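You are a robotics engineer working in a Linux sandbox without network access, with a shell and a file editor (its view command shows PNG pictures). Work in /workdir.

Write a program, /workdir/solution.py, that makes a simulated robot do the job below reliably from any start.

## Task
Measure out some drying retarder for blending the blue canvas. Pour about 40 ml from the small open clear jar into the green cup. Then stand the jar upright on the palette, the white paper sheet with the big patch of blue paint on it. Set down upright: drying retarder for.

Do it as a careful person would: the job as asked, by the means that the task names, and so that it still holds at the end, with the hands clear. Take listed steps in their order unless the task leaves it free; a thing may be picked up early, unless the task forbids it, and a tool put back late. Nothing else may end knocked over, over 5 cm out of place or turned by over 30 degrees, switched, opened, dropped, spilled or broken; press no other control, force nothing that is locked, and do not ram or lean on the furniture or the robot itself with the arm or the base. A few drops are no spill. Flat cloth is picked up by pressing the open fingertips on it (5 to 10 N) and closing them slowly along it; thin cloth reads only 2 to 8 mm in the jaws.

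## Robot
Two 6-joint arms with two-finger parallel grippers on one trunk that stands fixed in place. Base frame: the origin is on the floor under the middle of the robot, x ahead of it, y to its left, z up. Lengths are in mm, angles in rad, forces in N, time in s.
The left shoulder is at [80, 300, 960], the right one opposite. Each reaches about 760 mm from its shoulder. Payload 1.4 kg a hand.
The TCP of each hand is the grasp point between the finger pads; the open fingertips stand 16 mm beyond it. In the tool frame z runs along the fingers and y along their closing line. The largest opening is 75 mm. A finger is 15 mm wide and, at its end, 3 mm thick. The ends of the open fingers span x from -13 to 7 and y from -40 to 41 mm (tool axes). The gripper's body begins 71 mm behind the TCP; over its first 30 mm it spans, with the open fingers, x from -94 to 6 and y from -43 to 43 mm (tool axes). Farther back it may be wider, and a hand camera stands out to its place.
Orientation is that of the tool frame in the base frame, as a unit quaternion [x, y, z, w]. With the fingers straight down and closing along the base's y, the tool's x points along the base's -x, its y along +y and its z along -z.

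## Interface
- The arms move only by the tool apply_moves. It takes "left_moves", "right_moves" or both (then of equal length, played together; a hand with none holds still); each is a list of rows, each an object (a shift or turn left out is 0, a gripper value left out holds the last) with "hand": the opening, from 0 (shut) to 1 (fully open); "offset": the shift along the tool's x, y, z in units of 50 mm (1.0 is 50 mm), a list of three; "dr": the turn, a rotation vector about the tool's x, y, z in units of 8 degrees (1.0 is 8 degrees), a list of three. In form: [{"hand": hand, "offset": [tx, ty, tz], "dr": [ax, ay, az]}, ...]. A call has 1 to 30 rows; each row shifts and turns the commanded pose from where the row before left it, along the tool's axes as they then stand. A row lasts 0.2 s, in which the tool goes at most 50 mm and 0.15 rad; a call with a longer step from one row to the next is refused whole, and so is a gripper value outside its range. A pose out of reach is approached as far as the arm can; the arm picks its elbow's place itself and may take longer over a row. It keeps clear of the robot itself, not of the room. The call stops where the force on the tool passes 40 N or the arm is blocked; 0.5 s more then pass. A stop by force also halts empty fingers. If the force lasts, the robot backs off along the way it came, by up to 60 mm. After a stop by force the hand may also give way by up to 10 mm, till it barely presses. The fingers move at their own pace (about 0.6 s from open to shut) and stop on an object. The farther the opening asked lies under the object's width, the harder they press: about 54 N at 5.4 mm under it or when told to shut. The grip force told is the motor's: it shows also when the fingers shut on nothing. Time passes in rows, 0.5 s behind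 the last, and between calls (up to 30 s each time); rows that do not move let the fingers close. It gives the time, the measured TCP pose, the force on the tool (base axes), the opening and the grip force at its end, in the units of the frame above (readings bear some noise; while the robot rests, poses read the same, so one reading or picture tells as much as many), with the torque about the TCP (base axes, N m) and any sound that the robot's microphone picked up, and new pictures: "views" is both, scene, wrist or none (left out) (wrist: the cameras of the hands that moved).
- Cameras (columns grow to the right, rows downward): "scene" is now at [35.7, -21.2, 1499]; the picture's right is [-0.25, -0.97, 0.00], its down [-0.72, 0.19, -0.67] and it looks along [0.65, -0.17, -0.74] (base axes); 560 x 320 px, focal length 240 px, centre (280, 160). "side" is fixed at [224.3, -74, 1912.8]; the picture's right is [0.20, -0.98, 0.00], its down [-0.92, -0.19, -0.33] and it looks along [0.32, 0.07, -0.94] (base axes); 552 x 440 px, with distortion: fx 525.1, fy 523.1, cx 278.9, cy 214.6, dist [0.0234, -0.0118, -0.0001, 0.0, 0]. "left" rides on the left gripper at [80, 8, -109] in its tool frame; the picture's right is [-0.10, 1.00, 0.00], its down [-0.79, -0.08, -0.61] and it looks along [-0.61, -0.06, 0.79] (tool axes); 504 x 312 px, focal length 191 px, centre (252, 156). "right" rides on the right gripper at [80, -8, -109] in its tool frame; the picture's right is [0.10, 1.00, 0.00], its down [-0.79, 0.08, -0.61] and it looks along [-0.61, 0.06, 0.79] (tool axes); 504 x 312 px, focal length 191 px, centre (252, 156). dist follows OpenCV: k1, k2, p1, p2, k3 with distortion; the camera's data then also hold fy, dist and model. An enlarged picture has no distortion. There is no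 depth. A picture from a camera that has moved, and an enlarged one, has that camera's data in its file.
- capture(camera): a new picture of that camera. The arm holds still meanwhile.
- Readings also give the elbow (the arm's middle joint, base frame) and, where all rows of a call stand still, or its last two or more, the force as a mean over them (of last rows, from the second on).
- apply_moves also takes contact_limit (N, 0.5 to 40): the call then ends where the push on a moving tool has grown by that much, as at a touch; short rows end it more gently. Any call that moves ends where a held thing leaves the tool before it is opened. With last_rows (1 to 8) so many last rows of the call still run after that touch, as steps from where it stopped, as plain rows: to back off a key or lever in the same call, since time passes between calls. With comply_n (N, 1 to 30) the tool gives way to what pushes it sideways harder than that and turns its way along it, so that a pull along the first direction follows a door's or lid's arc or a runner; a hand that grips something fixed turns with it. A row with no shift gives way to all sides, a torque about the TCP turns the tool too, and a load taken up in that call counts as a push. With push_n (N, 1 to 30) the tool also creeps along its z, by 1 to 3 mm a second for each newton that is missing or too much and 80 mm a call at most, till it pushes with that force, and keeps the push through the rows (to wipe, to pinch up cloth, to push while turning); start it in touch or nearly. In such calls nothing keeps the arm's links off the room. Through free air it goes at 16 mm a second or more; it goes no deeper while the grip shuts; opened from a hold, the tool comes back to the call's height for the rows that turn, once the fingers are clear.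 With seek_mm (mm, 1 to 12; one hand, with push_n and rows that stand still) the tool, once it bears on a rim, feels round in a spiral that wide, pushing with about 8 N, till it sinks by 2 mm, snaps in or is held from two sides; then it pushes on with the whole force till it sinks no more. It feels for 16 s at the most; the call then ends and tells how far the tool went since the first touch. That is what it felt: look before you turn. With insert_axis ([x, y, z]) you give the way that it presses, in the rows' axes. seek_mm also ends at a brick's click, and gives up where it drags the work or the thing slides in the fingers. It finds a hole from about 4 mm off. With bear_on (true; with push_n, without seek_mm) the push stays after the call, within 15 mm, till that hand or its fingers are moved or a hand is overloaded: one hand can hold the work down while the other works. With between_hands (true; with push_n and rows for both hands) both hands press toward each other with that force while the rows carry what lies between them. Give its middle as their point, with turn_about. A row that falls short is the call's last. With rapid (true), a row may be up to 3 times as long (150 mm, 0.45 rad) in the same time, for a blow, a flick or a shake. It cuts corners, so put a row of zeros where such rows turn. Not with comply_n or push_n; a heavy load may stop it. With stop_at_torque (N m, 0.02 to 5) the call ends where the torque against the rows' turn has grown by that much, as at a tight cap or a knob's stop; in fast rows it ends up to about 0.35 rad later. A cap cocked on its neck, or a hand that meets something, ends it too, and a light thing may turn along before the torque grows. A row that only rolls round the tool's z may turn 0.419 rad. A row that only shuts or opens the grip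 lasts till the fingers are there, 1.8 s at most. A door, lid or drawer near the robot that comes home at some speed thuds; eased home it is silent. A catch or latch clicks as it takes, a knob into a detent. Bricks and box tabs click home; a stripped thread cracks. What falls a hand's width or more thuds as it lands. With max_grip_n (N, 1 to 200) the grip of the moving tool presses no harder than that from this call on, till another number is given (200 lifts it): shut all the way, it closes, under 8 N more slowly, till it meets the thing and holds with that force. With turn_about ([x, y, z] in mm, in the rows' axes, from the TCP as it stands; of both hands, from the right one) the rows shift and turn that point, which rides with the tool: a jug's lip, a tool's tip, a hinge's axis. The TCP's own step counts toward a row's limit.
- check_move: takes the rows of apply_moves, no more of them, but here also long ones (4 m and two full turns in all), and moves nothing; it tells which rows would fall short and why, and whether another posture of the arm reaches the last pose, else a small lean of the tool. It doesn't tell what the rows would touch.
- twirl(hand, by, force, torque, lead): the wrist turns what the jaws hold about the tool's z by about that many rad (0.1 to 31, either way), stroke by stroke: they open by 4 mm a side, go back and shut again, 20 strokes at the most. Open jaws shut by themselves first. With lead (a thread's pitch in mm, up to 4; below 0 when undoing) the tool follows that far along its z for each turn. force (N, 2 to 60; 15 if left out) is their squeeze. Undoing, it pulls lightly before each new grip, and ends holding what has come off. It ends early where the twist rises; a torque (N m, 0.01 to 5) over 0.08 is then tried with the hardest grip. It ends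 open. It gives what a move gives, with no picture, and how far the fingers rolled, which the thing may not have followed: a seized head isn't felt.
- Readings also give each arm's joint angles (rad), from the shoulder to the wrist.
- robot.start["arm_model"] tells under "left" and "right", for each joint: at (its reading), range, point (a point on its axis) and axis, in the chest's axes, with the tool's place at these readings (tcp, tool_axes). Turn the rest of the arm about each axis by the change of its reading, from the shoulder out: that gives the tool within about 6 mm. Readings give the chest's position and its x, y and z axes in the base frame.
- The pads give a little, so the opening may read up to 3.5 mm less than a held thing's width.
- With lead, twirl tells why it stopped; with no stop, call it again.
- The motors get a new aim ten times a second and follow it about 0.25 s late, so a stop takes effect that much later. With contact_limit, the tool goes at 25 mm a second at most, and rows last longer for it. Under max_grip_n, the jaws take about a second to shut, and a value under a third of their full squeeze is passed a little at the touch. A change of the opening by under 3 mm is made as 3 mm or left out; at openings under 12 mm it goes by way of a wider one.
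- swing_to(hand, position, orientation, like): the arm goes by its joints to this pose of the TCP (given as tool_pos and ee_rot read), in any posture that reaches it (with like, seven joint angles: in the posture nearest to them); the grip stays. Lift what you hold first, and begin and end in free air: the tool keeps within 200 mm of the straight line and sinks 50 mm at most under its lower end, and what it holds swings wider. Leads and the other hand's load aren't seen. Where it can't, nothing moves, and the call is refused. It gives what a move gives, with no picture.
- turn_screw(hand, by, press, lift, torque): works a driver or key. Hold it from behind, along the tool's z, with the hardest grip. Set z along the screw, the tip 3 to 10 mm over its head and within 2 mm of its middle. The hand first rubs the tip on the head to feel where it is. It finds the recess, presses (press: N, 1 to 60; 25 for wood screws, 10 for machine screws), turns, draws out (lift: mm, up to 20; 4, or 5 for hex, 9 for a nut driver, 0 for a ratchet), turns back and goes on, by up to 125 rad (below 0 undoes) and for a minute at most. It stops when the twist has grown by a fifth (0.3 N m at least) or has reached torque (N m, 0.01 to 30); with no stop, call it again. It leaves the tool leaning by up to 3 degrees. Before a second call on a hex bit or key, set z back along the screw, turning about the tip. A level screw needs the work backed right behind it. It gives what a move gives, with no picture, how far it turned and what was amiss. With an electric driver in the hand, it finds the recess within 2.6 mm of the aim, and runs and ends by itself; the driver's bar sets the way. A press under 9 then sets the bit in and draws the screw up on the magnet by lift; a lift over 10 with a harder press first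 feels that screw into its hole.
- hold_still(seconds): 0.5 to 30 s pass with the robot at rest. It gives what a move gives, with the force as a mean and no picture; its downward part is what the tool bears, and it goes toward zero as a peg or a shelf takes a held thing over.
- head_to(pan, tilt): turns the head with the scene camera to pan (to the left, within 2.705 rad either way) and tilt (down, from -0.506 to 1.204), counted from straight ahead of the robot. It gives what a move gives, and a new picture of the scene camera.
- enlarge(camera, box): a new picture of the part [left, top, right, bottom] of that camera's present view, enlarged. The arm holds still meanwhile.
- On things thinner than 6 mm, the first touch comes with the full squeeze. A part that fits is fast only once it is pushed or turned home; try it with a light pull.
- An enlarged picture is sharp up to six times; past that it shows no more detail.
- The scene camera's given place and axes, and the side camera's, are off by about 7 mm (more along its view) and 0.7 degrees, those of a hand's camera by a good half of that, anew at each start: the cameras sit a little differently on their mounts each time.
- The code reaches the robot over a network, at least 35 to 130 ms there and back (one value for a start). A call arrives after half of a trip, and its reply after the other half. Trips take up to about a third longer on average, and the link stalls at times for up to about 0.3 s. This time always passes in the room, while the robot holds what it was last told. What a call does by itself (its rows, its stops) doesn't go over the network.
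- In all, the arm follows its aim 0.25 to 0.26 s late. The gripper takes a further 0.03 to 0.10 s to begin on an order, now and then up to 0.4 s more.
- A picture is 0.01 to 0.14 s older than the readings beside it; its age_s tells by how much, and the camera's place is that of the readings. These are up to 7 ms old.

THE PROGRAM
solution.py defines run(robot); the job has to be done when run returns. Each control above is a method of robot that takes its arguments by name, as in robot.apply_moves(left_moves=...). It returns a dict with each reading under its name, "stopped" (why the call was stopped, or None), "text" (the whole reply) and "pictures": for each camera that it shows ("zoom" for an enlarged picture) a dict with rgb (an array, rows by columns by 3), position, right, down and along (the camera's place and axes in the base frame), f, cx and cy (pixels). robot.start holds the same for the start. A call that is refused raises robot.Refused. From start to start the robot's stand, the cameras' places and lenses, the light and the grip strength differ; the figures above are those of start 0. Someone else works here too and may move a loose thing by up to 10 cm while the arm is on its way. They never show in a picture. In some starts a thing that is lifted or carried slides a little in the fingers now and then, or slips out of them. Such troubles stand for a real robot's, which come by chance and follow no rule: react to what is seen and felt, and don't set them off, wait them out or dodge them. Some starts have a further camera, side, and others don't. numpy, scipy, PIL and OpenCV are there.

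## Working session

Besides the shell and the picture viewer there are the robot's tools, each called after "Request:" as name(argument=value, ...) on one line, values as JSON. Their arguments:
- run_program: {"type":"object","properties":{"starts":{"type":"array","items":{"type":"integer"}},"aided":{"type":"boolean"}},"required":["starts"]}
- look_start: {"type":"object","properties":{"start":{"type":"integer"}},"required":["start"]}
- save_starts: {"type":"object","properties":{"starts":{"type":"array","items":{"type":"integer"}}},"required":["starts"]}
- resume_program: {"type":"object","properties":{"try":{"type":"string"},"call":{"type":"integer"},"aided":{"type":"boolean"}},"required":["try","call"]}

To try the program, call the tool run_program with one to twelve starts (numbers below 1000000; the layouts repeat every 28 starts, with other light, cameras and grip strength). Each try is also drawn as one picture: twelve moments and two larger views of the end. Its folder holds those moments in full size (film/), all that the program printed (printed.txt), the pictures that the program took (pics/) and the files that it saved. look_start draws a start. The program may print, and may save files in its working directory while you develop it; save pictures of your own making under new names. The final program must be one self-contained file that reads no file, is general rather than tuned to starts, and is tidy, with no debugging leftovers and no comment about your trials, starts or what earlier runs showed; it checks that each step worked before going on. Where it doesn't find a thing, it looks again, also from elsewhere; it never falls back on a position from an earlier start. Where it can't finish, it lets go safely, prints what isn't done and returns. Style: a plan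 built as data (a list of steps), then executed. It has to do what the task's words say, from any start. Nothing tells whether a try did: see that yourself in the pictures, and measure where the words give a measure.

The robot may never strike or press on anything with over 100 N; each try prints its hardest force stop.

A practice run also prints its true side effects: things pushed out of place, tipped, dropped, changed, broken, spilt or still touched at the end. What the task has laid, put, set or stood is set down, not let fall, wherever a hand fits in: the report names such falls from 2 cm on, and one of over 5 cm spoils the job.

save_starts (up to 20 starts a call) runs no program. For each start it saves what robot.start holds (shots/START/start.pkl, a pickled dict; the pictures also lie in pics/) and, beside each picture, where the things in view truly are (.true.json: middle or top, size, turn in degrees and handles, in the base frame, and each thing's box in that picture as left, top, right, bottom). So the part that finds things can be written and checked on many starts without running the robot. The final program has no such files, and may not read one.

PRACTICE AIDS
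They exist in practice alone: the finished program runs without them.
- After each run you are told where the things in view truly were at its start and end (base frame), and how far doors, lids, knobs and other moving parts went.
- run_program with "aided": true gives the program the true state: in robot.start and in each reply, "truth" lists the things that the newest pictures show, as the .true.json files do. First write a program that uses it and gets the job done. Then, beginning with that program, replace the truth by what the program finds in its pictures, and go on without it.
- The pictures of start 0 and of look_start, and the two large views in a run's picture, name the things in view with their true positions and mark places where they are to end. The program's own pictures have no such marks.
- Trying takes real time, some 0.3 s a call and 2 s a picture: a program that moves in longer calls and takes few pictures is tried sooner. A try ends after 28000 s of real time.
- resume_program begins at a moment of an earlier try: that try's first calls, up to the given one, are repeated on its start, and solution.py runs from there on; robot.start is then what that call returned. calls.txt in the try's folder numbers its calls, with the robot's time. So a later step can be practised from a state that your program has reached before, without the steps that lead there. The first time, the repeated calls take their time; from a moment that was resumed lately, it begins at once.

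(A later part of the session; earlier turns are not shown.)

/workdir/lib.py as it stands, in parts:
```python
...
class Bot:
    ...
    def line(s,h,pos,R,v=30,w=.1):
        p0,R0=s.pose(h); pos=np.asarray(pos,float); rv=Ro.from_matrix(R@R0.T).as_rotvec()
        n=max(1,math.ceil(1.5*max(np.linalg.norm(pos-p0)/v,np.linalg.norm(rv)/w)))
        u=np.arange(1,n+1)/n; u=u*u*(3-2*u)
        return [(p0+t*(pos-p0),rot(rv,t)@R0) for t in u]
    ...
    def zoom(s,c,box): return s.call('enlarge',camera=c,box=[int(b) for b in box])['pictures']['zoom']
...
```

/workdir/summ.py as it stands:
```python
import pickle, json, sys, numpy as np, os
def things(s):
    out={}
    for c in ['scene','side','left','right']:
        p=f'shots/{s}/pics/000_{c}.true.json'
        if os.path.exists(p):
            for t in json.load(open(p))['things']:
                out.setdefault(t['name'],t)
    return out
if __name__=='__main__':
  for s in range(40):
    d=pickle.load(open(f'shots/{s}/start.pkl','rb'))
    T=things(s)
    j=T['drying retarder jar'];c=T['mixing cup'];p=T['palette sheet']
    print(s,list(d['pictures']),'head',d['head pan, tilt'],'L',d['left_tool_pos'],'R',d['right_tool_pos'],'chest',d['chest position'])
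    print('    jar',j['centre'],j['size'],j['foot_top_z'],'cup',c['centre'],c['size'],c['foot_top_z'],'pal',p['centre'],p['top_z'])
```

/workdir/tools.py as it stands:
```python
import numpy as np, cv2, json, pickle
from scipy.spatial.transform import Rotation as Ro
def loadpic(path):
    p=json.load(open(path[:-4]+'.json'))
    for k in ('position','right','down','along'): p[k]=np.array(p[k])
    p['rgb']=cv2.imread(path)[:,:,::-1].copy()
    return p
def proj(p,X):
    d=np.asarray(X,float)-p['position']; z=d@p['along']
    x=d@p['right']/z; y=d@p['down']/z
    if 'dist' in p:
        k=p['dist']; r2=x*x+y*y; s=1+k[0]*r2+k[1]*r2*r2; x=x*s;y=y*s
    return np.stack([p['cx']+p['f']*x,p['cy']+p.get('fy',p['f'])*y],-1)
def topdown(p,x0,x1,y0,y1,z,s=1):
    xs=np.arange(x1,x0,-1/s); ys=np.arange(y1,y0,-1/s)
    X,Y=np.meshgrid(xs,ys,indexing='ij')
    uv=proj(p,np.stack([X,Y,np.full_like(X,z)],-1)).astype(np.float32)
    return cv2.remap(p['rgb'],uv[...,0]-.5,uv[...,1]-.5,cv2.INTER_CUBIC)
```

Request:
run_program(starts=[0,2,3,4,5,6,7,8], aided=true)

```text
start 0: the program ran to its end; ended at 32 s after 19 calls; force stops 0; side effects: none; picture: runs/010_start0/film.png
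truly, at the start (base frame, mm): drying retarder jar middle [543.0, -119.0, 901.0], turned 82.0 degrees; mixing cup middle [580.0, 200.0, 910.0], turned 90.0 degrees; palette sheet middle [645.0, -324.0, 862.0], its own corners [[823.0, -362.0, 860.0], [622.0, -143.0, 860.0], [476.0, -287.0, 896.0], [668.0, -504.0, 860.0]], 100% lying open; reading glasses middle [523.0, 309.0, 876.0], turned 139.0 degrees; glasses right arm middle [527.0, 321.0, 865.0], turned to 0.0 degrees (shut 0.0, open 87.0); glasses left arm middle [541.0, 321.0, 865.0], turned to -0.0 degrees (shut 0.0, open 77.0); blue flat brush middle [490.0, 189.0, 866.0], turned -94.0 degrees; blue flat brush bristles middle [483.0, 84.0, 864.0], turned to 0.3 degrees (shut 0.0, open 55.0); rinse water tub middle [695.0, 331.0, 919.0], turned 147.0 degrees; drying retarder jar lid middle [615.0, -519.0, 867.0], turned 90.0 degrees; clear dust cap middle [712.0, -470.0, 876.0], turned 90.0 degrees; titanium white tube cap middle [775.0, -486.0, 880.0], turned 78.0 degrees; titanium white paint tube middle [757.0, -548.0, 871.0], turned 78.0 degrees; mist bottle middle [836.0, 242.0, 897.0], turned -20.0 degrees; mist bottle pump head middle [836.0, 242.0, 907.0], turned -20.0 degrees; mist bottle button middle [836.0, 242.0, 957.0], slid to -0.0 (shut 0.0, open 6.0)
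truly, at the end (base frame, mm): drying retarder jar middle [543.0, -119.0, 901.0], turned 82.0 degrees; mixing cup middle [580.0, 200.0, 910.0], turned 90.0 degrees; palette sheet middle [645.0, -324.0, 862.0], its own corners [[823.0, -362.0, 860.0], [622.0, -143.0, 860.0], [476.0, -287.0, 896.0], [668.0, -504.0, 860.0]], 100% lying open; reading glasses middle [523.0, 309.0, 876.0], turned 139.0 degrees; glasses right arm middle [527.0, 321.0, 865.0], turned to 0.0 degrees (shut 0.0, open 87.0); glasses left arm middle [541.0, 321.0, 865.0], turned to -0.0 degrees (shut 0.0, open 77.0); drying retarder jar lid middle [615.0, -519.0, 867.0], turned 90.0 degrees; blue flat brush middle [490.0, 189.0, 866.0], turned -94.0 degrees; rinse water tub middle [695.0, 331.0, 919.0], turned 147.0 degrees; clear dust cap middle [712.0, -470.0, 876.0], turned 90.0 degrees; blue flat brush bristles middle [483.0, 84.0, 864.0], turned to 0.3 degrees (shut 0.0, open 55.0)
truly, parts that move: glasses right arm turns from 0 (shut) to 87 (open) degrees: 0 at the start, 0 to 0 on the way, 0 at the end; glasses left arm turns from 0 (shut) to 77 (open) degrees: -0 at the start, -0 to -0 on the way, -0 at the end; blue flat brush bristles turns from 0 (shut) to 55 (open) degrees: 0.3 at the start, 0.3 to 0.3 on the way, 0.3 at the end; mist bottle button slides from 0 (shut) to 6 (open) mm: -0 at the start, -0 to -0 on the way, -0 at the end

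start 2: the program ran to its end; ended at 31 s after 19 calls; force stops 0; side effects: none; picture: runs/010_start2/film.png
truly, at the start (base frame, mm): drying retarder jar middle [493.0, -69.0, 901.0], turned 82.0 degrees; mixing cup middle [530.0, 250.0, 910.0], turned 90.0 degrees; palette sheet middle [595.0, -274.0, 862.0], its own corners [[773.0, -312.0, 860.0], [572.0, -93.0, 860.0], [426.0, -237.0, 896.0], [618.0, -454.0, 860.0]], 100% lying open; blue flat brush middle [440.0, 239.0, 866.0], turned -94.0 degrees; reading glasses middle [473.0, 359.0, 876.0], turned 139.0 degrees; glasses left arm middle [491.0, 371.0, 865.0], turned to -0.0 degrees (shut 0.0, open 77.0); blue flat brush bristles middle [433.0, 134.0, 864.0], turned to 0.3 degrees (shut 0.0, open 55.0); drying retarder jar lid middle [565.0, -469.0, 867.0], turned 90.0 degrees; clear dust cap middle [662.0, -420.0, 876.0], turned 90.0 degrees; rinse water tub middle [645.0, 381.0, 919.0], turned 147.0 degrees; titanium white tube cap middle [725.0, -436.0, 880.0], turned 78.0 degrees; titanium white paint tube middle [707.0, -498.0, 871.0], turned 78.0 degrees
truly, at the end (base frame, mm): drying retarder jar middle [493.0, -69.0, 901.0], turned 82.0 degrees; mixing cup middle [530.0, 250.0, 910.0], turned 90.0 degrees; palette sheet middle [595.0, -274.0, 862.0], its own corners [[773.0, -312.0, 860.0], [572.0, -93.0, 860.0], [426.0, -237.0, 896.0], [618.0, -454.0, 860.0]], 100% lying open; reading glasses middle [473.0, 359.0, 876.0], turned 139.0 degrees; glasses right arm middle [477.0, 371.0, 865.0], turned to 0.0 degrees (shut 0.0, open 87.0); glasses left arm middle [491.0, 371.0, 865.0], turned to -0.0 degrees (shut 0.0, open 77.0); drying retarder jar lid middle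 [565.0, -469.0, 867.0], turned 90.0 degrees; blue flat brush middle [440.0, 239.0, 866.0], turned -94.0 degrees; rinse water tub middle [645.0, 381.0, 919.0], turned 147.0 degrees; clear dust cap middle [662.0, -420.0, 876.0], turned 90.0 degrees; blue flat brush bristles middle [433.0, 134.0, 864.0], turned to 0.3 degrees (shut 0.0, open 55.0); titanium white paint tube middle [707.0, -498.0, 871.0], turned 78.0 degrees; titanium white tube cap middle [725.0, -436.0, 880.0], turned 78.0 degrees
truly, parts that move: glasses left arm turns from 0 (shut) to 77 (open) degrees: -0 at the start, -0 to -0 on the way, -0 at the end; blue flat brush bristles turns from 0 (shut) to 55 (open) degrees: 0.3 at the start, 0.3 to 0.3 on the way, 0.3 at the end; glasses right arm turns from 0 (shut) to 87 (open) degrees: 0 at the start, 0 to 0 on the way, 0 at the end

start 3: the program ran to its end; ended at 32 s after 19 calls; force stops 0; side effects: none; picture: runs/010_start3/film.png
truly, at the start (base frame, mm): drying retarder jar middle [543.0, -119.0, 901.0], turned 82.0 degrees; mixing cup middle [580.0, 200.0, 910.0], turned 90.0 degrees; palette sheet middle [645.0, -324.0, 862.0], its own corners [[823.0, -362.0, 860.0], [622.0, -143.0, 860.0], [476.0, -287.0, 896.0], [668.0, -504.0, 860.0]], 100% lying open; reading glasses middle [523.0, 309.0, 876.0], turned 139.0 degrees; glasses right arm middle [527.0, 321.0, 865.0], turned to 0.0 degrees (shut 0.0, open 87.0); glasses left arm middle [541.0, 321.0, 865.0], turned to -0.0 degrees (shut 0.0, open 77.0); blue flat brush middle [490.0, 189.0, 866.0], turned -94.0 degrees; blue flat brush bristles middle [483.0, 84.0, 864.0], turned to 0.3 degrees (shut 0.0, open 55.0); rinse water tub middle [695.0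, 331.0, 919.0], turned 147.0 degrees; drying retarder jar lid middle [615.0, -519.0, 867.0], turned 90.0 degrees; clear dust cap middle [712.0, -470.0, 876.0], turned 90.0 degrees; titanium white tube cap middle [775.0, -486.0, 880.0], turned 78.0 degrees; titanium white paint tube middle [757.0, -548.0, 871.0], turned 78.0 degrees; mist bottle middle [836.0, 242.0, 897.0], turned -20.0 degrees; mist bottle pump head middle [836.0, 242.0, 907.0], turned -20.0 degrees; mist bottle button middle [836.0, 242.0, 957.0], slid to -0.0 (shut 0.0, open 6.0)
truly, at the end (base frame, mm): drying retarder jar middle [543.0, -119.0, 901.0], turned 82.0 degrees; mixing cup middle [580.0, 200.0, 910.0], turned 90.0 degrees; palette sheet middle [645.0, -324.0, 862.0], its own corners [[823.0, -362.0, 860.0], [622.0, -143.0, 860.0], [476.0, -287.0, 896.0], [668.0, -504.0, 860.0]], 100% lying open; reading glasses middle [523.0, 309.0, 876.0], turned 139.0 degrees; glasses right arm middle [527.0, 321.0, 865.0], turned to 0.0 degrees (shut 0.0, open 87.0); glasses left arm middle [541.0, 321.0, 865.0], turned to -0.0 degrees (shut 0.0, open 77.0); blue flat brush middle [490.0, 189.0, 866.0], turned -94.0 degrees; drying retarder jar lid middle [615.0, -519.0, 867.0], turned 90.0 degrees; rinse water tub middle [695.0, 331.0, 919.0], turned 147.0 degrees; blue flat brush bristles middle [483.0, 84.0, 864.0], turned to 0.3 degrees (shut 0.0, open 55.0); clear dust cap middle [712.0, -470.0, 876.0], turned 90.0 degrees
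truly, parts that move: glasses right arm turns from 0 (shut) to 87 (open) degrees: 0 at the start, 0 to 0 on the way, 0 at the end; glasses left arm turns from 0 (shut) to 77 (open) degrees: -0 at the start, -0 to -0 on the way, -0 at the end; blue flat brush bristles turns from 0 (shut) to 55 (open) degrees: 0.3 at the start, 0.3 to 0.3 on the way, 0.3 at the end; mist bottle button slides from 0 (shut) to 6 (open) mm: -0 at the start, -0 to -0 on the way, -0 at the end

start 4: the program ran to its end; ended at 32 s after 19 calls; force stops 0; side effects: none; picture: runs/010_start4/film.png
truly, at the start (base frame, mm): drying retarder jar middle [493.0, -19.0, 901.0], turned 82.0 degrees; mixing cup middle [530.0, 300.0, 910.0], turned 90.0 degrees; palette sheet middle [595.0, -224.0, 862.0], its own corners [[773.0, -262.0, 860.0], [572.0, -43.0, 860.0], [426.0, -187.0, 896.0], [618.0, -404.0, 860.0]], 100% lying open; blue flat brush middle [440.0, 289.0, 866.0], turned -94.0 degrees; blue flat brush bristles middle [433.0, 184.0, 864.0], turned to 0.3 degrees (shut 0.0, open 55.0); reading glasses middle [473.0, 409.0, 876.0], turned 139.0 degrees; drying retarder jar lid middle [565.0, -419.0, 867.0], turned 90.0 degrees; glasses right arm middle [477.0, 421.0, 865.0], turned to 0.0 degrees (shut 0.0, open 87.0); glasses left arm middle [491.0, 421.0, 865.0], turned to -0.0 degrees (shut 0.0, open 77.0); clear dust cap middle [662.0, -370.0, 876.0], turned 90.0 degrees; titanium white tube cap middle [725.0, -386.0, 880.0], turned 78.0 degrees; titanium white paint tube middle [707.0, -448.0, 871.0], turned 78.0 degrees; rinse water tub middle [645.0, 431.0, 919.0], turned 147.0 degrees
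truly, at the end (base frame, mm): drying retarder jar middle [493.0, -19.0, 901.0], turned 82.0 degrees; mixing cup middle [530.0, 300.0, 910.0], turned 90.0 degrees; palette sheet middle [595.0, -224.0, 862.0], its own corners [[773.0, -262.0, 860.0], [572.0, -43.0, 860.0], [426.0, -187.0, 896.0], [618.0, -404.0, 860.0]], 100% lying open; reading glasses middle [473.0, 409.0, 876.0], turned 139.0 degrees; glasses right arm middle [477.0, 421.0, 865.0], turned to 0.0 degrees (shut 0.0, open 87.0); glasses left arm middle [491.0, 421.0, 865.0], turned to -0.0 degrees (shut 0.0, open 77.0); blue flat brush middle [440.0, 289.0, 866.0], turned -94.0 degrees; drying retarder jar lid middle [565.0, -419.0, 867.0], turned 90.0 degrees; rinse water tub middle [645.0, 431.0, 919.0], turned 147.0 degrees; blue flat brush bristles middle [433.0, 184.0, 864.0], turned to 0.3 degrees (shut 0.0, open 55.0); clear dust cap middle [662.0, -370.0, 876.0], turned 90.0 degrees; titanium white paint tube middle [707.0, -448.0, 871.0], turned 78.0 degrees; titanium white tube cap middle [725.0, -386.0, 880.0], turned 78.0 degrees
truly, parts that move: blue flat brush bristles turns from 0 (shut) to 55 (open) degrees: 0.3 at the start, 0.3 to 0.3 on the way, 0.3 at the end; glasses right arm turns from 0 (shut) to 87 (open) degrees: 0 at the start, 0 to 0 on the way, 0 at the end; glasses left arm turns from 0 (shut) to 77 (open) degrees: -0 at the start, -0 to -0 on the way, -0 at the end

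start 5: the program ran to its end; ended at 31 s after 19 calls; force stops 0; side effects: none; picture: runs/010_start5/film.png
truly, at the start (base frame, mm): drying retarder jar middle [493.0, -69.0, 901.0], turned 82.0 degrees; mixing cup middle [530.0, 250.0, 910.0], turned 90.0 degrees; palette sheet middle [595.0, -274.0, 862.0], its own corners [[773.0, -312.0, 860.0], [572.0, -93.0, 860.0], [426.0, -237.0, 896.0], [618.0, -454.0, 860.0]], 100% lying open; blue flat brush middle [440.0, 239.0, 866.0], turned -94.0 degrees; reading glasses middle [473.0, 359.0, 876.0], turned 139.0 degrees; glasses right arm middle [477.0, 371.0, 865.0], turned to 0.0 degrees (shut 0.0, open 87.0); glasses left arm middle [491.0, 371.0, 865.0], turned to -0.0 degrees (shut 0.0, open 77.0); blue flat brush bristles middle [433.0, 134.0, 864.0], turned to 0.3 degrees (shut 0.0, open 55.0); drying retarder jar lid middle [565.0, -469.0, 867.0], turned 90.0 degrees; clear dust cap middle [662.0, -420.0, 876.0], turned 90.0 degrees; rinse water tub middle [645.0, 381.0, 919.0], turned 147.0 degrees; titanium white tube cap middle [725.0, -436.0, 880.0], turned 78.0 degrees; titanium white paint tube middle [707.0, -498.0, 871.0], turned 78.0 degrees
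truly, at the end (base frame, mm): drying retarder jar middle [493.0, -69.0, 901.0], turned 82.0 degrees; mixing cup middle [530.0, 250.0, 910.0], turned 90.0 degrees; palette sheet middle [595.0, -274.0, 862.0], its own corners [[773.0, -312.0, 860.0], [572.0, -93.0, 860.0], [426.0, -237.0, 896.0], [618.0, -454.0, 860.0]], 100% lying open; reading glasses middle [473.0, 359.0, 876.0], turned 139.0 degrees; glasses right arm middle [477.0, 371.0, 865.0], turned to 0.0 degrees (shut 0.0, open 87.0); glasses left arm middle [491.0, 371.0, 865.0], turned to -0.0 degrees (shut 0.0, open 77.0); drying retarder jar lid middle [565.0, -469.0, 867.0], turned 90.0 degrees; blue flat brush middle [440.0, 239.0, 866.0], turned -94.0 degrees; rinse water tub middle [645.0, 381.0, 919.0], turned 147.0 degrees; clear dust cap middle [662.0, -420.0, 876.0], turned 90.0 degrees; blue flat brush bristles middle [433.0, 134.0, 864.0], turned to 0.3 degrees (shut 0.0, open 55.0); titanium white paint tube middle [707.0, -498.0, 871.0], turned 78.0 degrees; titanium white tube cap middle [725.0, -436.0, 880.0], turned 78.0 degrees
truly, parts that move: glasses right arm turns from 0 (shut) to 87 (open) degrees: 0 at the start, 0 to 0 on the way, 0 at the end; glasses left arm turns from 0 (shut) to 77 (open) degrees: -0 at the start, -0 to -0 on the way, -0 at the end; blue flat brush bristles turns from 0 (shut) to 55 (open) degrees: 0.3 at the start, 0.3 to 0.3 on the way, 0.3 at the end

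start 6: the program ran to its end; ended at 32 s after 19 calls; force stops 0; side effects: none; picture: runs/010_start6/film.png
truly, at the start (base frame, mm): drying retarder jar middle [543.0, -119.0, 901.0], turned 82.0 degrees; mixing cup middle [580.0, 200.0, 910.0], turned 90.0 degrees; palette sheet middle [645.0, -324.0, 862.0], its own corners [[823.0, -362.0, 860.0], [622.0, -143.0, 860.0], [476.0, -287.0, 896.0], [668.0, -504.0, 860.0]], 100% lying open; reading glasses middle [523.0, 309.0, 876.0], turned 139.0 degrees; glasses right arm middle [527.0, 321.0, 865.0], turned to 0.0 degrees (shut 0.0, open 87.0); glasses left arm middle [541.0, 321.0, 865.0], turned to -0.0 degrees (shut 0.0, open 77.0); blue flat brush middle [490.0, 189.0, 866.0], turned -94.0 degrees; blue flat brush bristles middle [483.0, 84.0, 864.0], turned to 0.3 degrees (shut 0.0, open 55.0); rinse water tub middle [695.0, 331.0, 919.0], turned 147.0 degrees; drying retarder jar lid middle [615.0, -519.0, 867.0], turned 90.0 degrees; clear dust cap middle [712.0, -470.0, 876.0], turned 90.0 degrees; titanium white tube cap middle [775.0, -486.0, 880.0], turned 78.0 degrees; titanium white paint tube middle [757.0, -548.0, 871.0], turned 78.0 degrees; mist bottle middle [836.0, 242.0, 897.0], turned -20.0 degrees; mist bottle pump head middle [836.0, 242.0, 907.0], turned -20.0 degrees; mist bottle button middle [836.0, 242.0, 957.0], slid to -0.0 (shut 0.0, open 6.0)
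truly, at the end (base frame, mm): drying retarder jar middle [543.0, -119.0, 901.0], turned 82.0 degrees; mixing cup middle [580.0, 200.0, 910.0], turned 90.0 degrees; palette sheet middle [645.0, -324.0, 862.0], its own corners [[823.0, -362.0, 860.0], [622.0, -143.0, 860.0], [476.0, -287.0, 896.0], [668.0, -504.0, 860.0]], 100% lying open; reading glasses middle [523.0, 309.0, 876.0], turned 139.0 degrees; glasses right arm middle [527.0, 321.0, 865.0], turned to 0.0 degrees (shut 0.0, open 87.0); glasses left arm middle [541.0, 321.0, 865.0], turned to -0.0 degrees (shut 0.0, open 77.0); drying retarder jar lid middle [615.0, -519.0, 867.0], turned 90.0 degrees; blue flat brush middle [490.0, 189.0, 866.0], turned -94.0 degrees; rinse water tub middle [695.0, 331.0, 919.0], turned 147.0 degrees; clear dust cap middle [712.0, -470.0, 876.0], turned 90.0 degrees; blue flat brush bristles middle [483.0, 84.0, 864.0], turned to 0.3 degrees (shut 0.0, open 55.0)
truly, parts that move: glasses right arm turns from 0 (shut) to 87 (open) degrees: 0 at the start, 0 to 0 on the way, 0 at the end; glasses left arm turns from 0 (shut) to 77 (open) degrees: -0 at the start, -0 to -0 on the way, -0 at the end; blue flat brush bristles turns from 0 (shut) to 55 (open) degrees: 0.3 at the start, 0.3 to 0.3 on the way, 0.3 at the end; mist bottle button slides from 0 (shut) to 6 (open) mm: -0 at the start, -0 to -0 on the way, -0 at the end

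start 7: the program ran to its end; ended at 31 s after 19 calls; force stops 0; side effects: none; picture: runs/010_start7/film.png
truly, at the start (base frame, mm): drying retarder jar middle [493.0, -19.0, 901.0], turned 82.0 degrees; mixing cup middle [530.0, 300.0, 910.0], turned 90.0 degrees; palette sheet middle [595.0, -224.0, 862.0], its own corners [[773.0, -262.0, 860.0], [572.0, -43.0, 860.0], [426.0, -187.0, 896.0], [618.0, -404.0, 860.0]], 100% lying open; blue flat brush middle [440.0, 289.0, 866.0], turned -94.0 degrees; blue flat brush bristles middle [433.0, 184.0, 864.0], turned to 0.3 degrees (shut 0.0, open 55.0); reading glasses middle [473.0, 409.0, 876.0], turned 139.0 degrees; drying retarder jar lid middle [565.0, -419.0, 867.0], turned 90.0 degrees; glasses right arm middle [477.0, 421.0, 865.0], turned to 0.0 degrees (shut 0.0, open 87.0); glasses left arm middle [491.0, 421.0, 865.0], turned to -0.0 degrees (shut 0.0, open 77.0); clear dust cap middle [662.0, -370.0, 876.0], turned 90.0 degrees; titanium white tube cap middle [725.0, -386.0, 880.0], turned 78.0 degrees; titanium white paint tube middle [707.0, -448.0, 871.0], turned 78.0 degrees; rinse water tub middle [645.0, 431.0, 919.0], turned 147.0 degrees
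truly, at the end (base frame, mm): drying retarder jar middle [493.0, -19.0, 901.0], turned 82.0 degrees; mixing cup middle [530.0, 300.0, 910.0], turned 90.0 degrees; palette sheet middle [595.0, -224.0, 862.0], its own corners [[773.0, -262.0, 860.0], [572.0, -43.0, 860.0], [426.0, -187.0, 896.0], [618.0, -404.0, 860.0]], 100% lying open; reading glasses middle [473.0, 409.0, 876.0], turned 139.0 degrees; glasses right arm middle [477.0, 421.0, 865.0], turned to 0.0 degrees (shut 0.0, open 87.0); glasses left arm middle [491.0, 421.0, 865.0], turned to -0.0 degrees (shut 0.0, open 77.0); blue flat brush middle [440.0, 289.0, 866.0], turned -94.0 degrees; drying retarder jar lid middle [565.0, -419.0, 867.0], turned 90.0 degrees; rinse water tub middle [645.0, 431.0, 919.0], turned 147.0 degrees; blue flat brush bristles middle [433.0, 184.0, 864.0], turned to 0.3 degrees (shut 0.0, open 55.0); clear dust cap middle [662.0, -370.0, 876.0], turned 90.0 degrees; titanium white paint tube middle [707.0, -448.0, 871.0], turned 78.0 degrees; titanium white tube cap middle [725.0, -386.0, 880.0], turned 78.0 degrees
truly, parts that move: blue flat brush bristles turns from 0 (shut) to 55 (open) degrees: 0.3 at the start, 0.3 to 0.3 on the way, 0.3 at the end; glasses right arm turns from 0 (shut) to 87 (open) degrees: 0 at the start, 0 to 0 on the way, 0 at the end; glasses left arm turns from 0 (shut) to 77 (open) degrees: -0 at the start, -0 to -0 on the way, -0 at the end

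start 8: the program ran to its end; ended at 31 s after 19 calls; force stops 0; side effects: none; picture: runs/010_start8/film.png
truly, at the start (base frame, mm): drying retarder jar middle [443.0, -19.0, 901.0], turned 82.0 degrees; mixing cup middle [480.0, 300.0, 910.0], turned 90.0 degrees; palette sheet middle [545.0, -224.0, 862.0], its own corners [[723.0, -262.0, 860.0], [522.0, -43.0, 860.0], [376.0, -187.0, 896.0], [568.0, -404.0, 860.0]], 100% lying open; blue flat brush middle [390.0, 289.0, 866.0], turned -94.0 degrees; blue flat brush bristles middle [383.0, 184.0, 864.0], turned to 0.3 degrees (shut 0.0, open 55.0); reading glasses middle [423.0, 409.0, 876.0], turned 139.0 degrees; drying retarder jar lid middle [515.0, -419.0, 867.0], turned 90.0 degrees; glasses right arm middle [427.0, 421.0, 865.0], turned to 0.0 degrees (shut 0.0, open 87.0); glasses left arm middle [441.0, 421.0, 865.0], turned to -0.0 degrees (shut 0.0, open 77.0); clear dust cap middle [612.0, -370.0, 876.0], turned 90.0 degrees; titanium white tube cap middle [675.0, -386.0, 880.0], turned 78.0 degrees; titanium white paint tube middle [657.0, -448.0, 871.0], turned 78.0 degrees; rinse water tub middle [595.0, 431.0, 919.0], turned 147.0 degrees; mist bottle middle [736.0, 342.0, 897.0], turned -20.0 degrees; mist bottle pump head middle [736.0, 342.0, 907.0], turned -20.0 degrees; mist bottle button middle [736.0, 342.0, 957.0], slid to -0.0 (shut 0.0, open 6.0)
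truly, at the end (base frame, mm): drying retarder jar middle [443.0, -19.0, 901.0], turned 82.0 degrees; mixing cup middle [480.0, 300.0, 910.0], turned 90.0 degrees; palette sheet middle [545.0, -224.0, 862.0], its own corners [[723.0, -262.0, 860.0], [522.0, -43.0, 860.0], [376.0, -187.0, 896.0], [568.0, -404.0, 860.0]], 100% lying open; reading glasses middle [423.0, 409.0, 876.0], turned 139.0 degrees; glasses right arm middle [427.0, 421.0, 865.0], turned to 0.0 degrees (shut 0.0, open 87.0); glasses left arm middle [441.0, 421.0, 865.0], turned to -0.0 degrees (shut 0.0, open 77.0); blue flat brush middle [390.0, 289.0, 866.0], turned -94.0 degrees; drying retarder jar lid middle [515.0, -419.0, 867.0], turned 90.0 degrees; rinse water tub middle [595.0, 431.0, 919.0], turned 147.0 degrees; blue flat brush bristles middle [383.0, 184.0, 864.0], turned to 0.3 degrees (shut 0.0, open 55.0); clear dust cap middle [612.0, -370.0, 876.0], turned 90.0 degrees; titanium white paint tube middle [657.0, -448.0, 871.0], turned 78.0 degrees; titanium white tube cap middle [675.0, -386.0, 880.0], turned 78.0 degrees; mist bottle button middle [736.0, 342.0, 957.0], slid to -0.0 (shut 0.0, open 6.0); mist bottle pump head middle [736.0, 342.0, 907.0], turned -20.0 degrees; mist bottle middle [736.0, 342.0, 897.0], turned -20.0 degrees
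truly, parts that move: blue flat brush bristles turns from 0 (shut) to 55 (open) degrees: 0.3 at the start, 0.3 to 0.3 on the way, 0.3 at the end; glasses right arm turns from 0 (shut) to 87 (open) degrees: 0 at the start, 0 to 0 on the way, 0 at the end; glasses left arm turns from 0 (shut) to 77 (open) degrees: -0 at the start, -0 to -0 on the way, -0 at the end; mist bottle button slides from 0 (shut) to 6 (open) mm: -0 at the start, -0 to -0 on the way, -0 at the end
```

```bash
cd /workdir; ls runs/010_start0/pics | grep png | tr '\n' ' '; python3 -c "
import cv2,glob,numpy as np
rows=[];
for s in (0,2,3,4,5,6,7,8):
    z=sorted(glob.glob(f'runs/010_start{s}/pics/*zoom.png'))
    a=cv2.imread(z[1])[4:316,150:410]; b=cv2.imread(z[2])[::-1,::-1][:,110:394]; c=cv2.imread(z[3])[::-1,::-1][:,110:394]
    rows.append(np.hstack([a,b,c]))
cv2.imwrite('view/a.png',np.vstack([np.hstack(rows[i:i+2]) for i in range(0,8,2)]))"
```

```text
000_left.png 000_right.png 000_scene.png 000_side.png 006_scene.png 007_zoom.png 008_zoom.png 012_left.png 013_zoom.png 019_right.png 020_zoom.png 
```

View /workdir/view/a.png

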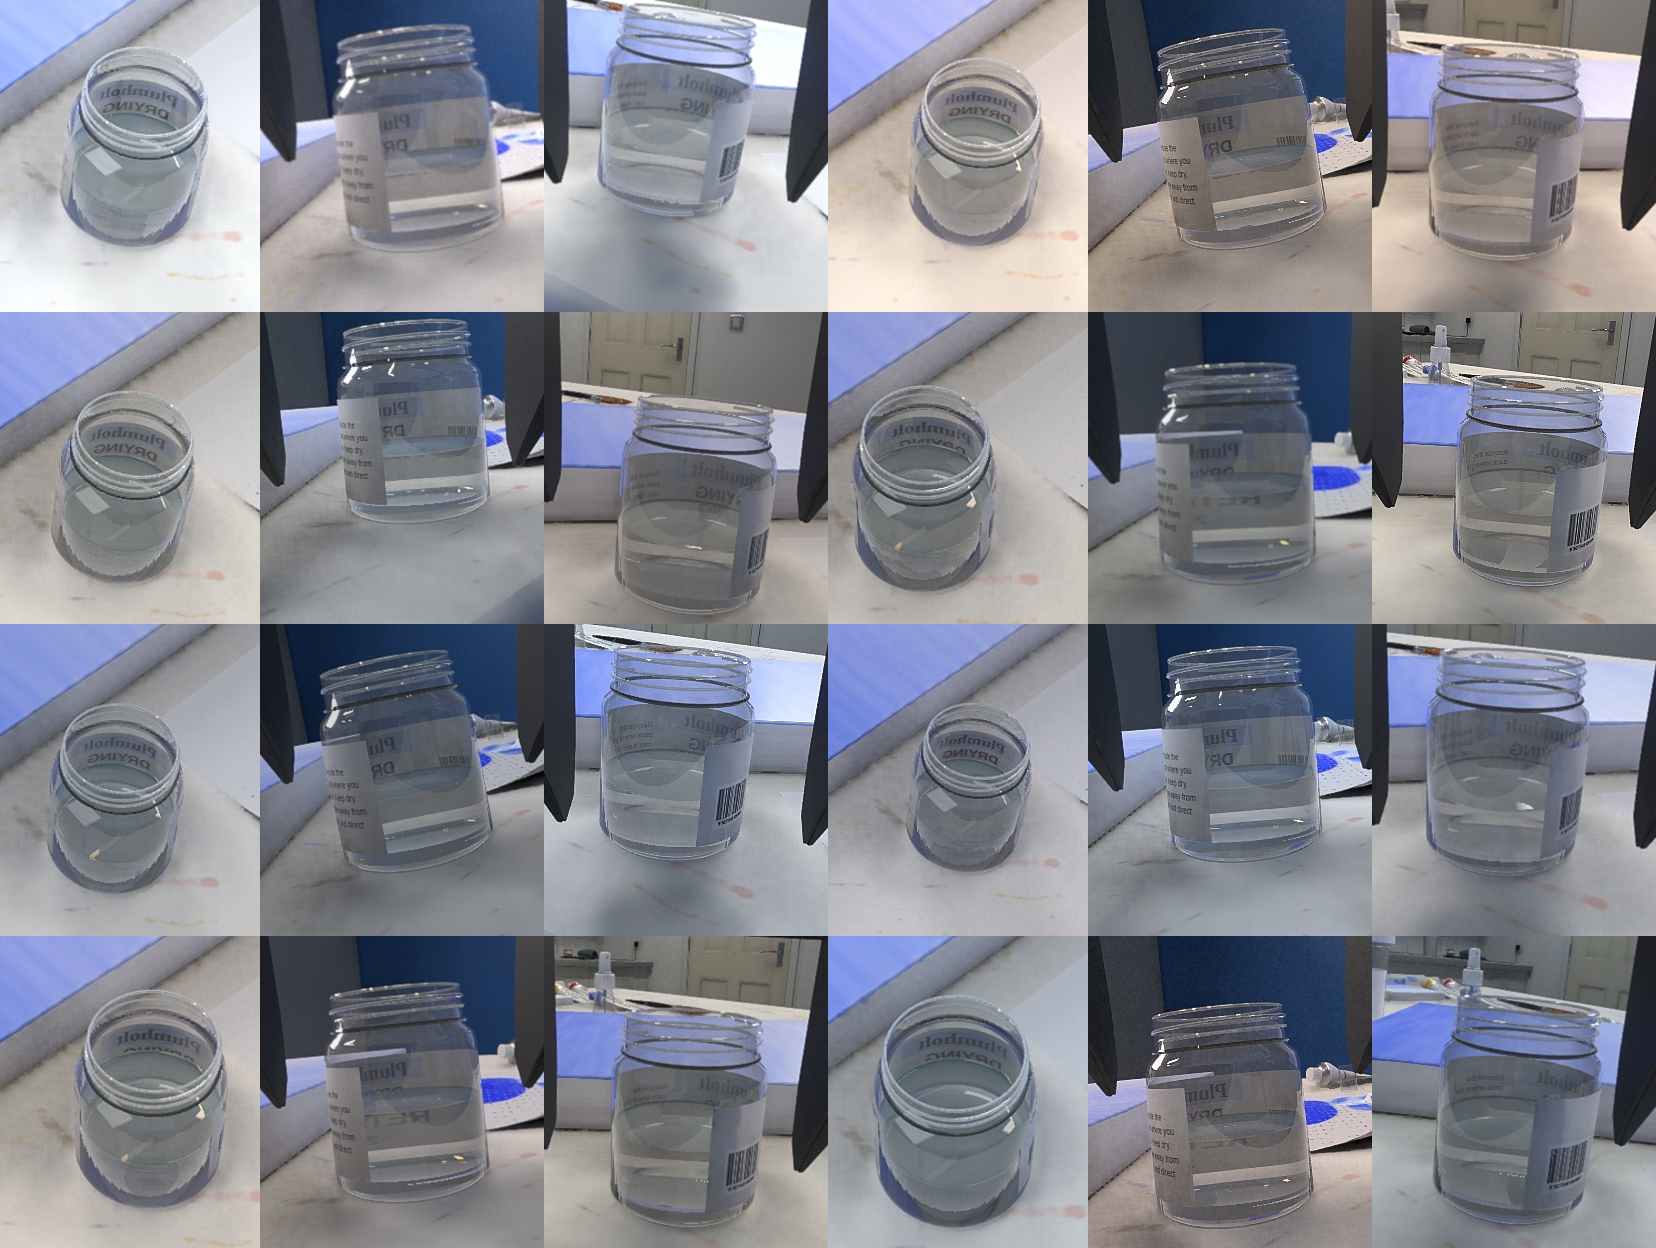

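```bash
cd /workdir; cat > vis.py <<'E'
import numpy as np, cv2, math
from scipy.spatial.transform import Rotation as Ro
from tools import loadpic
UP=np.array([0,0,1.])
def unit(v): return v/np.linalg.norm(v,axis=-1,keepdims=True)
def project(pic,X):
    d=np.asarray(X,float)-pic['position']; z=np.maximum(d@pic['along'],1)
    return np.stack([pic['cx']+pic['f']*(d@pic['right'])/z,pic['cy']+pic['f']*(d@pic['down'])/z],-1)
def sample(img,uv):
    flat=(uv-.5).reshape(-1,uv.shape[-2],2).astype(np.float32)
    out=[cv2.remap(img,flat[i:i+30000],None,cv2.INTER_LINEAR) for i in range(0,len(flat),30000)]
    return np.concatenate(out).reshape(uv.shape[:-1]+img.shape[2:])
def edge_field(rgb,soft=.8):
    g=cv2.GaussianBlur(np.log(rgb.astype(np.float32)+30),(0,0),soft)
    gx,gy=cv2.Scharr(g,-1,1,0)/32,cv2.Scharr(g,-1,0,1)/32
    xx,yy,xy=(gx*gx).sum(2),(gy*gy).sum(2),(gx*gy).sum(2)
    e=xx+yy; k=max(6*np.median(e),2e-4)
    return np.dstack([xx-yy,2*xy])/(e+k)[...,None]
JAR=dict(rings=[(28,81.3,180),(29.5,67.5,100),(31.5,.7,80)],sides=[((33.5,6),(33.5,56)),((33,59),(29,65)),((28.3,69),(28.3,80))])
def outline(shape,eye,base,axis):
    """points & tangents (n,m,3)"""
    to=eye-base; h=(to*axis).sum(-1,keepdims=True); e1=to-h*axis; dist=np.linalg.norm(e1,axis=-1,keepdims=True); e1=e1/dist; e2=np.cross(axis,e1)
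    P=[];T=[]
    for r,z,half in shape['rings']:
        a=np.radians(np.linspace(-half,half,int(half/5),endpoint=half<180)); o=np.ones((len(base),1))
        P.append(np.stack([r*np.cos(a)*o,r*np.sin(a)*o,z+0*a*o],-1)); T.append(np.stack([-np.sin(a)*o,np.cos(a)*o,0*a*o],-1))
    for (r0,z0),(r1,z1) in shape['sides']:
        t=np.linspace(0,1,max(3,int((z1-z0)/3))); r=r0+t*(r1-r0); z=z0+t*(z1-z0); k=(r1-r0)/(z1-z0)
        c=np.clip((r+k*(h-z))/dist,-.95,.95)
        for s in (1,-1):
            sn=s*np.sqrt(1-c*c)
            P.append(np.stack([r*c,r*sn,z+0*c],-1)); T.append(np.stack([k*c,k*sn,1+0*c],-1))
    F=np.stack([e1,e2,axis],1)
    return base[:,None]+np.concatenate(P,1)@F,np.concatenate(T,1)@F
def fit_score(pic,field,shape,base,axis,each=False):
    P,T=outline(shape,pic['position'],base,axis)
    uv=project(pic,P); t=unit(project(pic,P+.1*T)-uv)
    s=sample(field,uv)
    v=s[...,0]*(t[...,1]**2-t[...,0]**2)-2*s[...,1]*t[...,0]*t[...,1]
    return v if each else v.mean(1)
def axes(v): return unit(np.c_[v[:,3:5]/57.3,np.ones(len(v))])
def search(pic,shape,v,spread,blurs=(3,2,1.2,.7,.4,.25),n=300,keep=12,raw=None):
    raw=edge_field(pic['rgb']) if raw is None else raw
    rng=np.random.default_rng(0)
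    mm=pic['f']/np.mean((v[:,:3]-pic['position'])@pic['along'])
    for b in blurs:
        field=cv2.GaussianBlur(raw,(0,0),max(.6,b*mm))
        for it in range(3):
            s=fit_score(pic,field,shape,v[:,:3],axes(v))
            best=v[np.argsort(-s)[:keep]]; top=s.max()
            v=np.r_[best,best[rng.integers(0,keep,n)]+b*rng.normal(size=(n,5))@spread]
    return best[0],top
def draw(pic,shape,v,col=(0,0,255),k=2,im=None):
    if im is None: im=cv2.resize(pic['rgb'][:,:,::-1],None,fx=k,fy=k,interpolation=cv2.INTER_CUBIC)
    P,_=outline(shape,pic['position'],v[None,:3],axes(v[None]))
    for u in project(pic,P[0]): cv2.circle(im,(int(u[0]*k),int(u[1]*k)),1,col,-1)
    return im
def hand_spread(pic,c):
    a=unit(c+[0,0,41]-pic['position']); l=unit(np.cross(UP,a)); u=np.cross(a,l)
    S=np.zeros((5,5)); S[0,:3]=2.5*a; S[1,:3]=.7*l; S[2,:3]=.7*u
    S[3]=np.r_[-41/57.3,0,0,1,0]*1.2; S[4]=np.r_[0,-41/57.3,0,0,1]*1.2
    return S
E
cat > t1.py <<'E'
from vis import *
import glob,time,pickle
from summ import things
np.set_printoptions(precision=2,suppress=True,linewidth=160)
rows=[];fits=[]
for s in (0,2,3,4,5,6,7,8):
    z=sorted(glob.glob(f'runs/010_start{s}/pics/*zoom.png')); J=np.array(things(s)['drying retarder jar']['centre'])-[0,0,41]
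    row=[]
    for i in (1,2,3):
        p=loadpic(z[i]); t=time.time(); rng=np.random.default_rng(1)
        S=hand_spread(p,J)
        if i==1: S[3:]=0; v=np.r_[J,0,0]+rng.uniform(-1,1,(3000,5))*[8,35,35,0,0]@S
        else: v=np.r_[J,0,0]+rng.uniform(-1,1,(8000,5))*[8,40,40,5,5]@S
        v,sc=search(p,JAR,v,S); print(s,i,v-np.r_[J,0,0],round(sc,3),round(time.time()-t,2)); fits.append((z[i],v))
        im=draw(p,JAR,v,k=1); row.append(im[4:316,150:410] if i==1 else im[::-1,::-1][:,110:394])
    rows.append(np.hstack(row))
pickle.dump(fits,open('fits.pkl','wb'))
cv2.imwrite('view/a.png',np.vstack([np.hstack(rows[i:i+2]) for i in range(0,8,2)]))
E
python3 t1.py
```

```text
0 1 [ 6.06 -1.04  3.54  0.    0.  ] 0.774 0.13
0 2 [-3.28 -7.08 10.74 -1.31  4.55] 0.596 0.24
0 3 [33.35 30.45  9.76  7.01 -7.16] 0.586 0.18
2 1 [ 0.16 -5.39  7.48  0.    0.  ] 0.756 0.1
2 2 [ -0.31 -10.47   9.43   0.4    5.9 ] 0.564 0.17
2 3 [18.32 23.19 -8.97 10.79  2.08] 0.577 0.17
3 1 [-5.49  3.63 -6.1   0.    0.  ] 0.706 0.11
3 2 [  5.57 -15.18  21.68  -5.     4.97] 0.608 0.16
3 3 [  6.52   1.78 -24.29  17.54  -1.09] 0.597 0.16
4 1 [-7.57 15.97 -1.49  0.    0.  ] 0.733 0.11
4 2 [ 3.49 -4.13  0.75 -3.46 -0.43] 0.588 0.17
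4 3 [ 5.8  -5.17 -2.36  0.54 -0.33] 0.672 0.16
5 1 [-6.28  9.58 -5.3   0.    0.  ] 0.725 0.1
5 2 [ 2.05 -8.7  10.8   0.87  7.53] 0.629 0.25
5 3 [21.29 25.57  0.62  9.11  0.91] 0.556 0.17
6 1 [ 0.69 -4.   -0.31  0.    0.  ] 0.691 0.1
6 2 [-0.24 -7.36 12.63 -2.92  3.11] 0.621 0.15
6 3 [-5.91  1.95 14.12 -2.76 -1.79] 0.632 0.15
7 1 [ 4.78 -8.65 -9.74  0.    0.  ] 0.711 0.11
7 2 [ 1.09 -4.43  2.78 -1.31  3.24] 0.629 0.18
7 3 [-0.18 -4.18 -6.36  5.59  6.48] 0.533 0.18
8 1 [  1.58   2.79 -12.08   0.     0.  ] 0.778 0.12
8 2 [ 1.63 -0.47 -5.78  0.35  0.7 ] 0.549 0.19
8 3 [-6.81 -6.72 -6.16  9.04  1.95] 0.596 0.17
```

View /workdir/view/a.png

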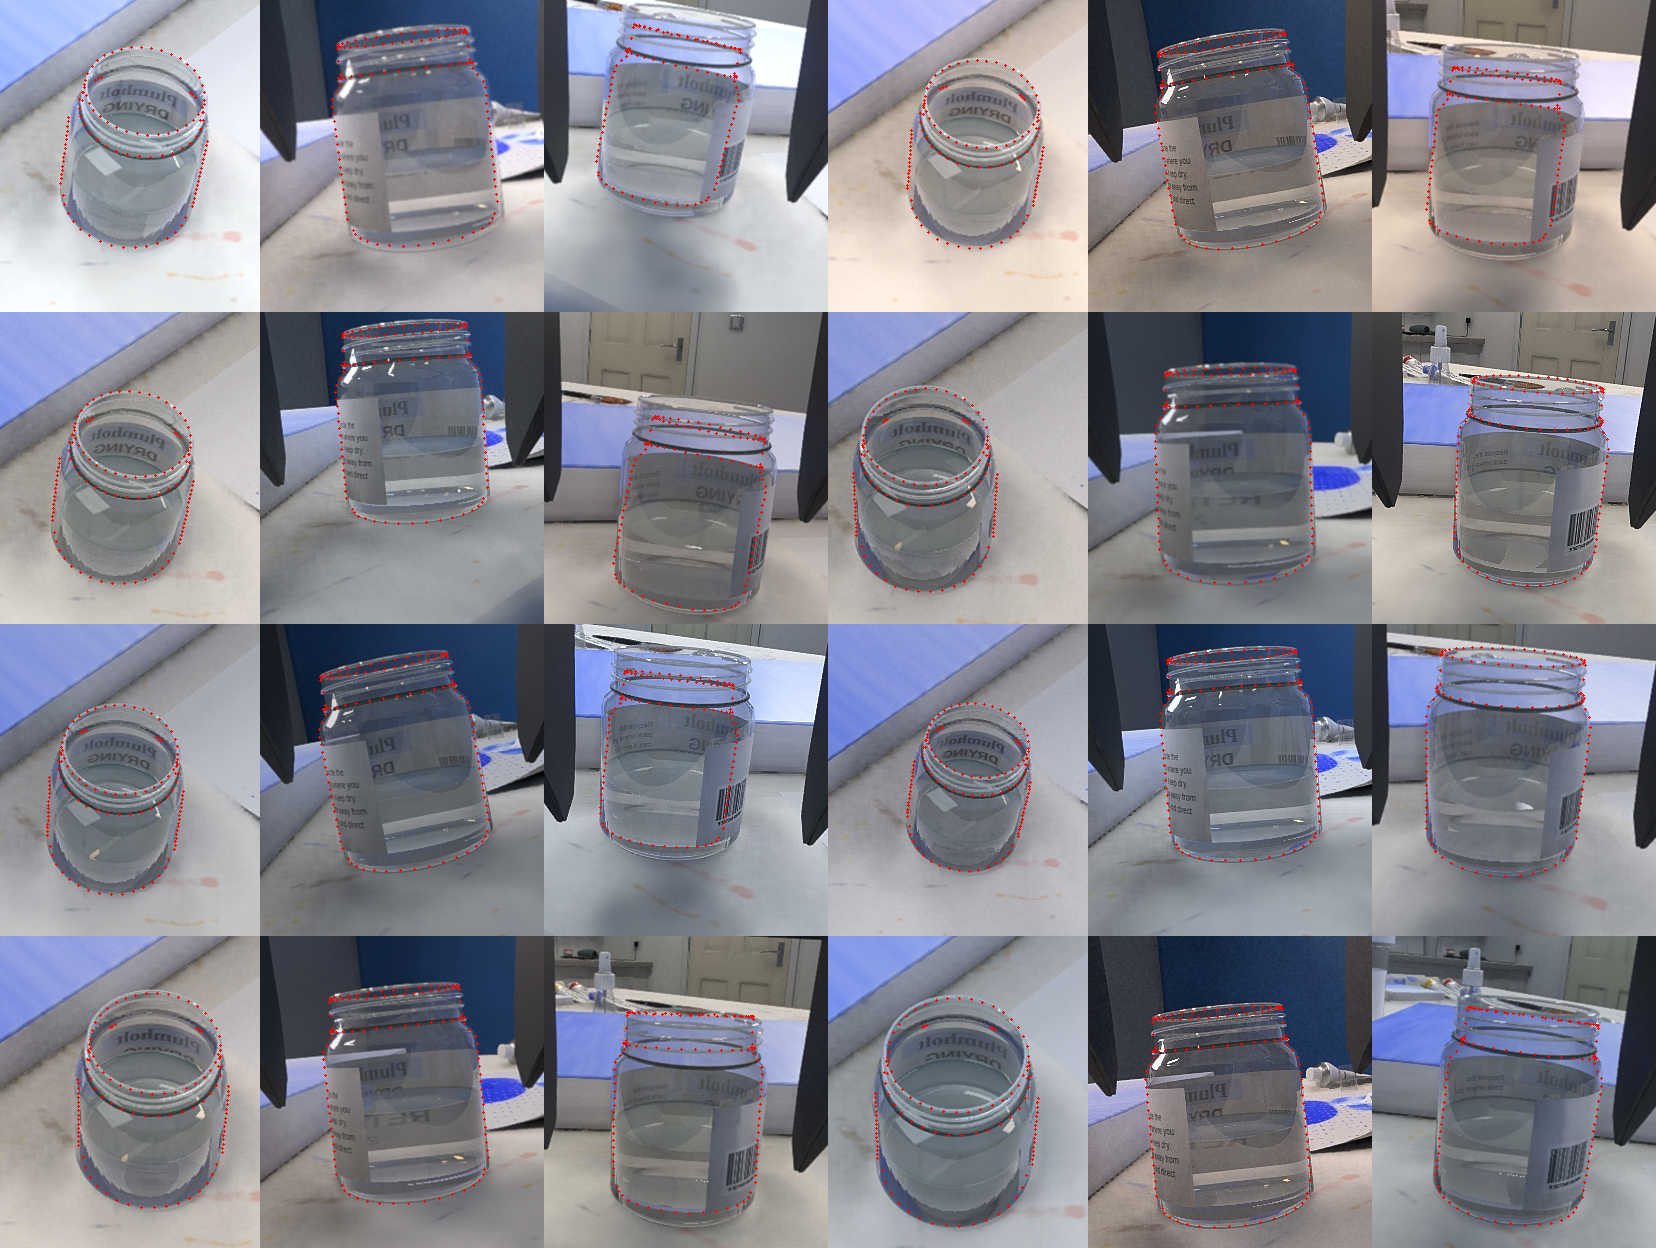

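```bash
cd /workdir; cat > t2.py <<'E'
from vis import *
import pickle
fits=pickle.load(open('fits.pkl','rb'))
ims=[]
for k in (4,11):
    f,v=fits[k]; p=loadpic(f); ax=axes(v[None])[0]; e1=unit(np.cross(ax,p['position']-v[:3]))
    r,z=np.meshgrid(np.arange(-40,40,.1),np.arange(90,-10,-.1))
    im=sample(p['rgb'],project(p,v[:3]+r[...,None]*e1+z[...,None]*ax))[:,:,::-1].copy()
    for zz in range(0,90,10): cv2.line(im,(0,(90-zz)*10),(30,(90-zz)*10),(0,255,0),1); cv2.putText(im,str(zz),(0,(90-zz)*10),0,.5,(0,255,0))
    for rr in range(-30,40,10): cv2.line(im,((rr+40)*10,970),((rr+40)*10,1000),(0,255,0),1)
    ims.append(im)
cv2.imwrite('view/a.png',np.hstack(ims))
E
python3 t2.py
```

```text
(no output)
```

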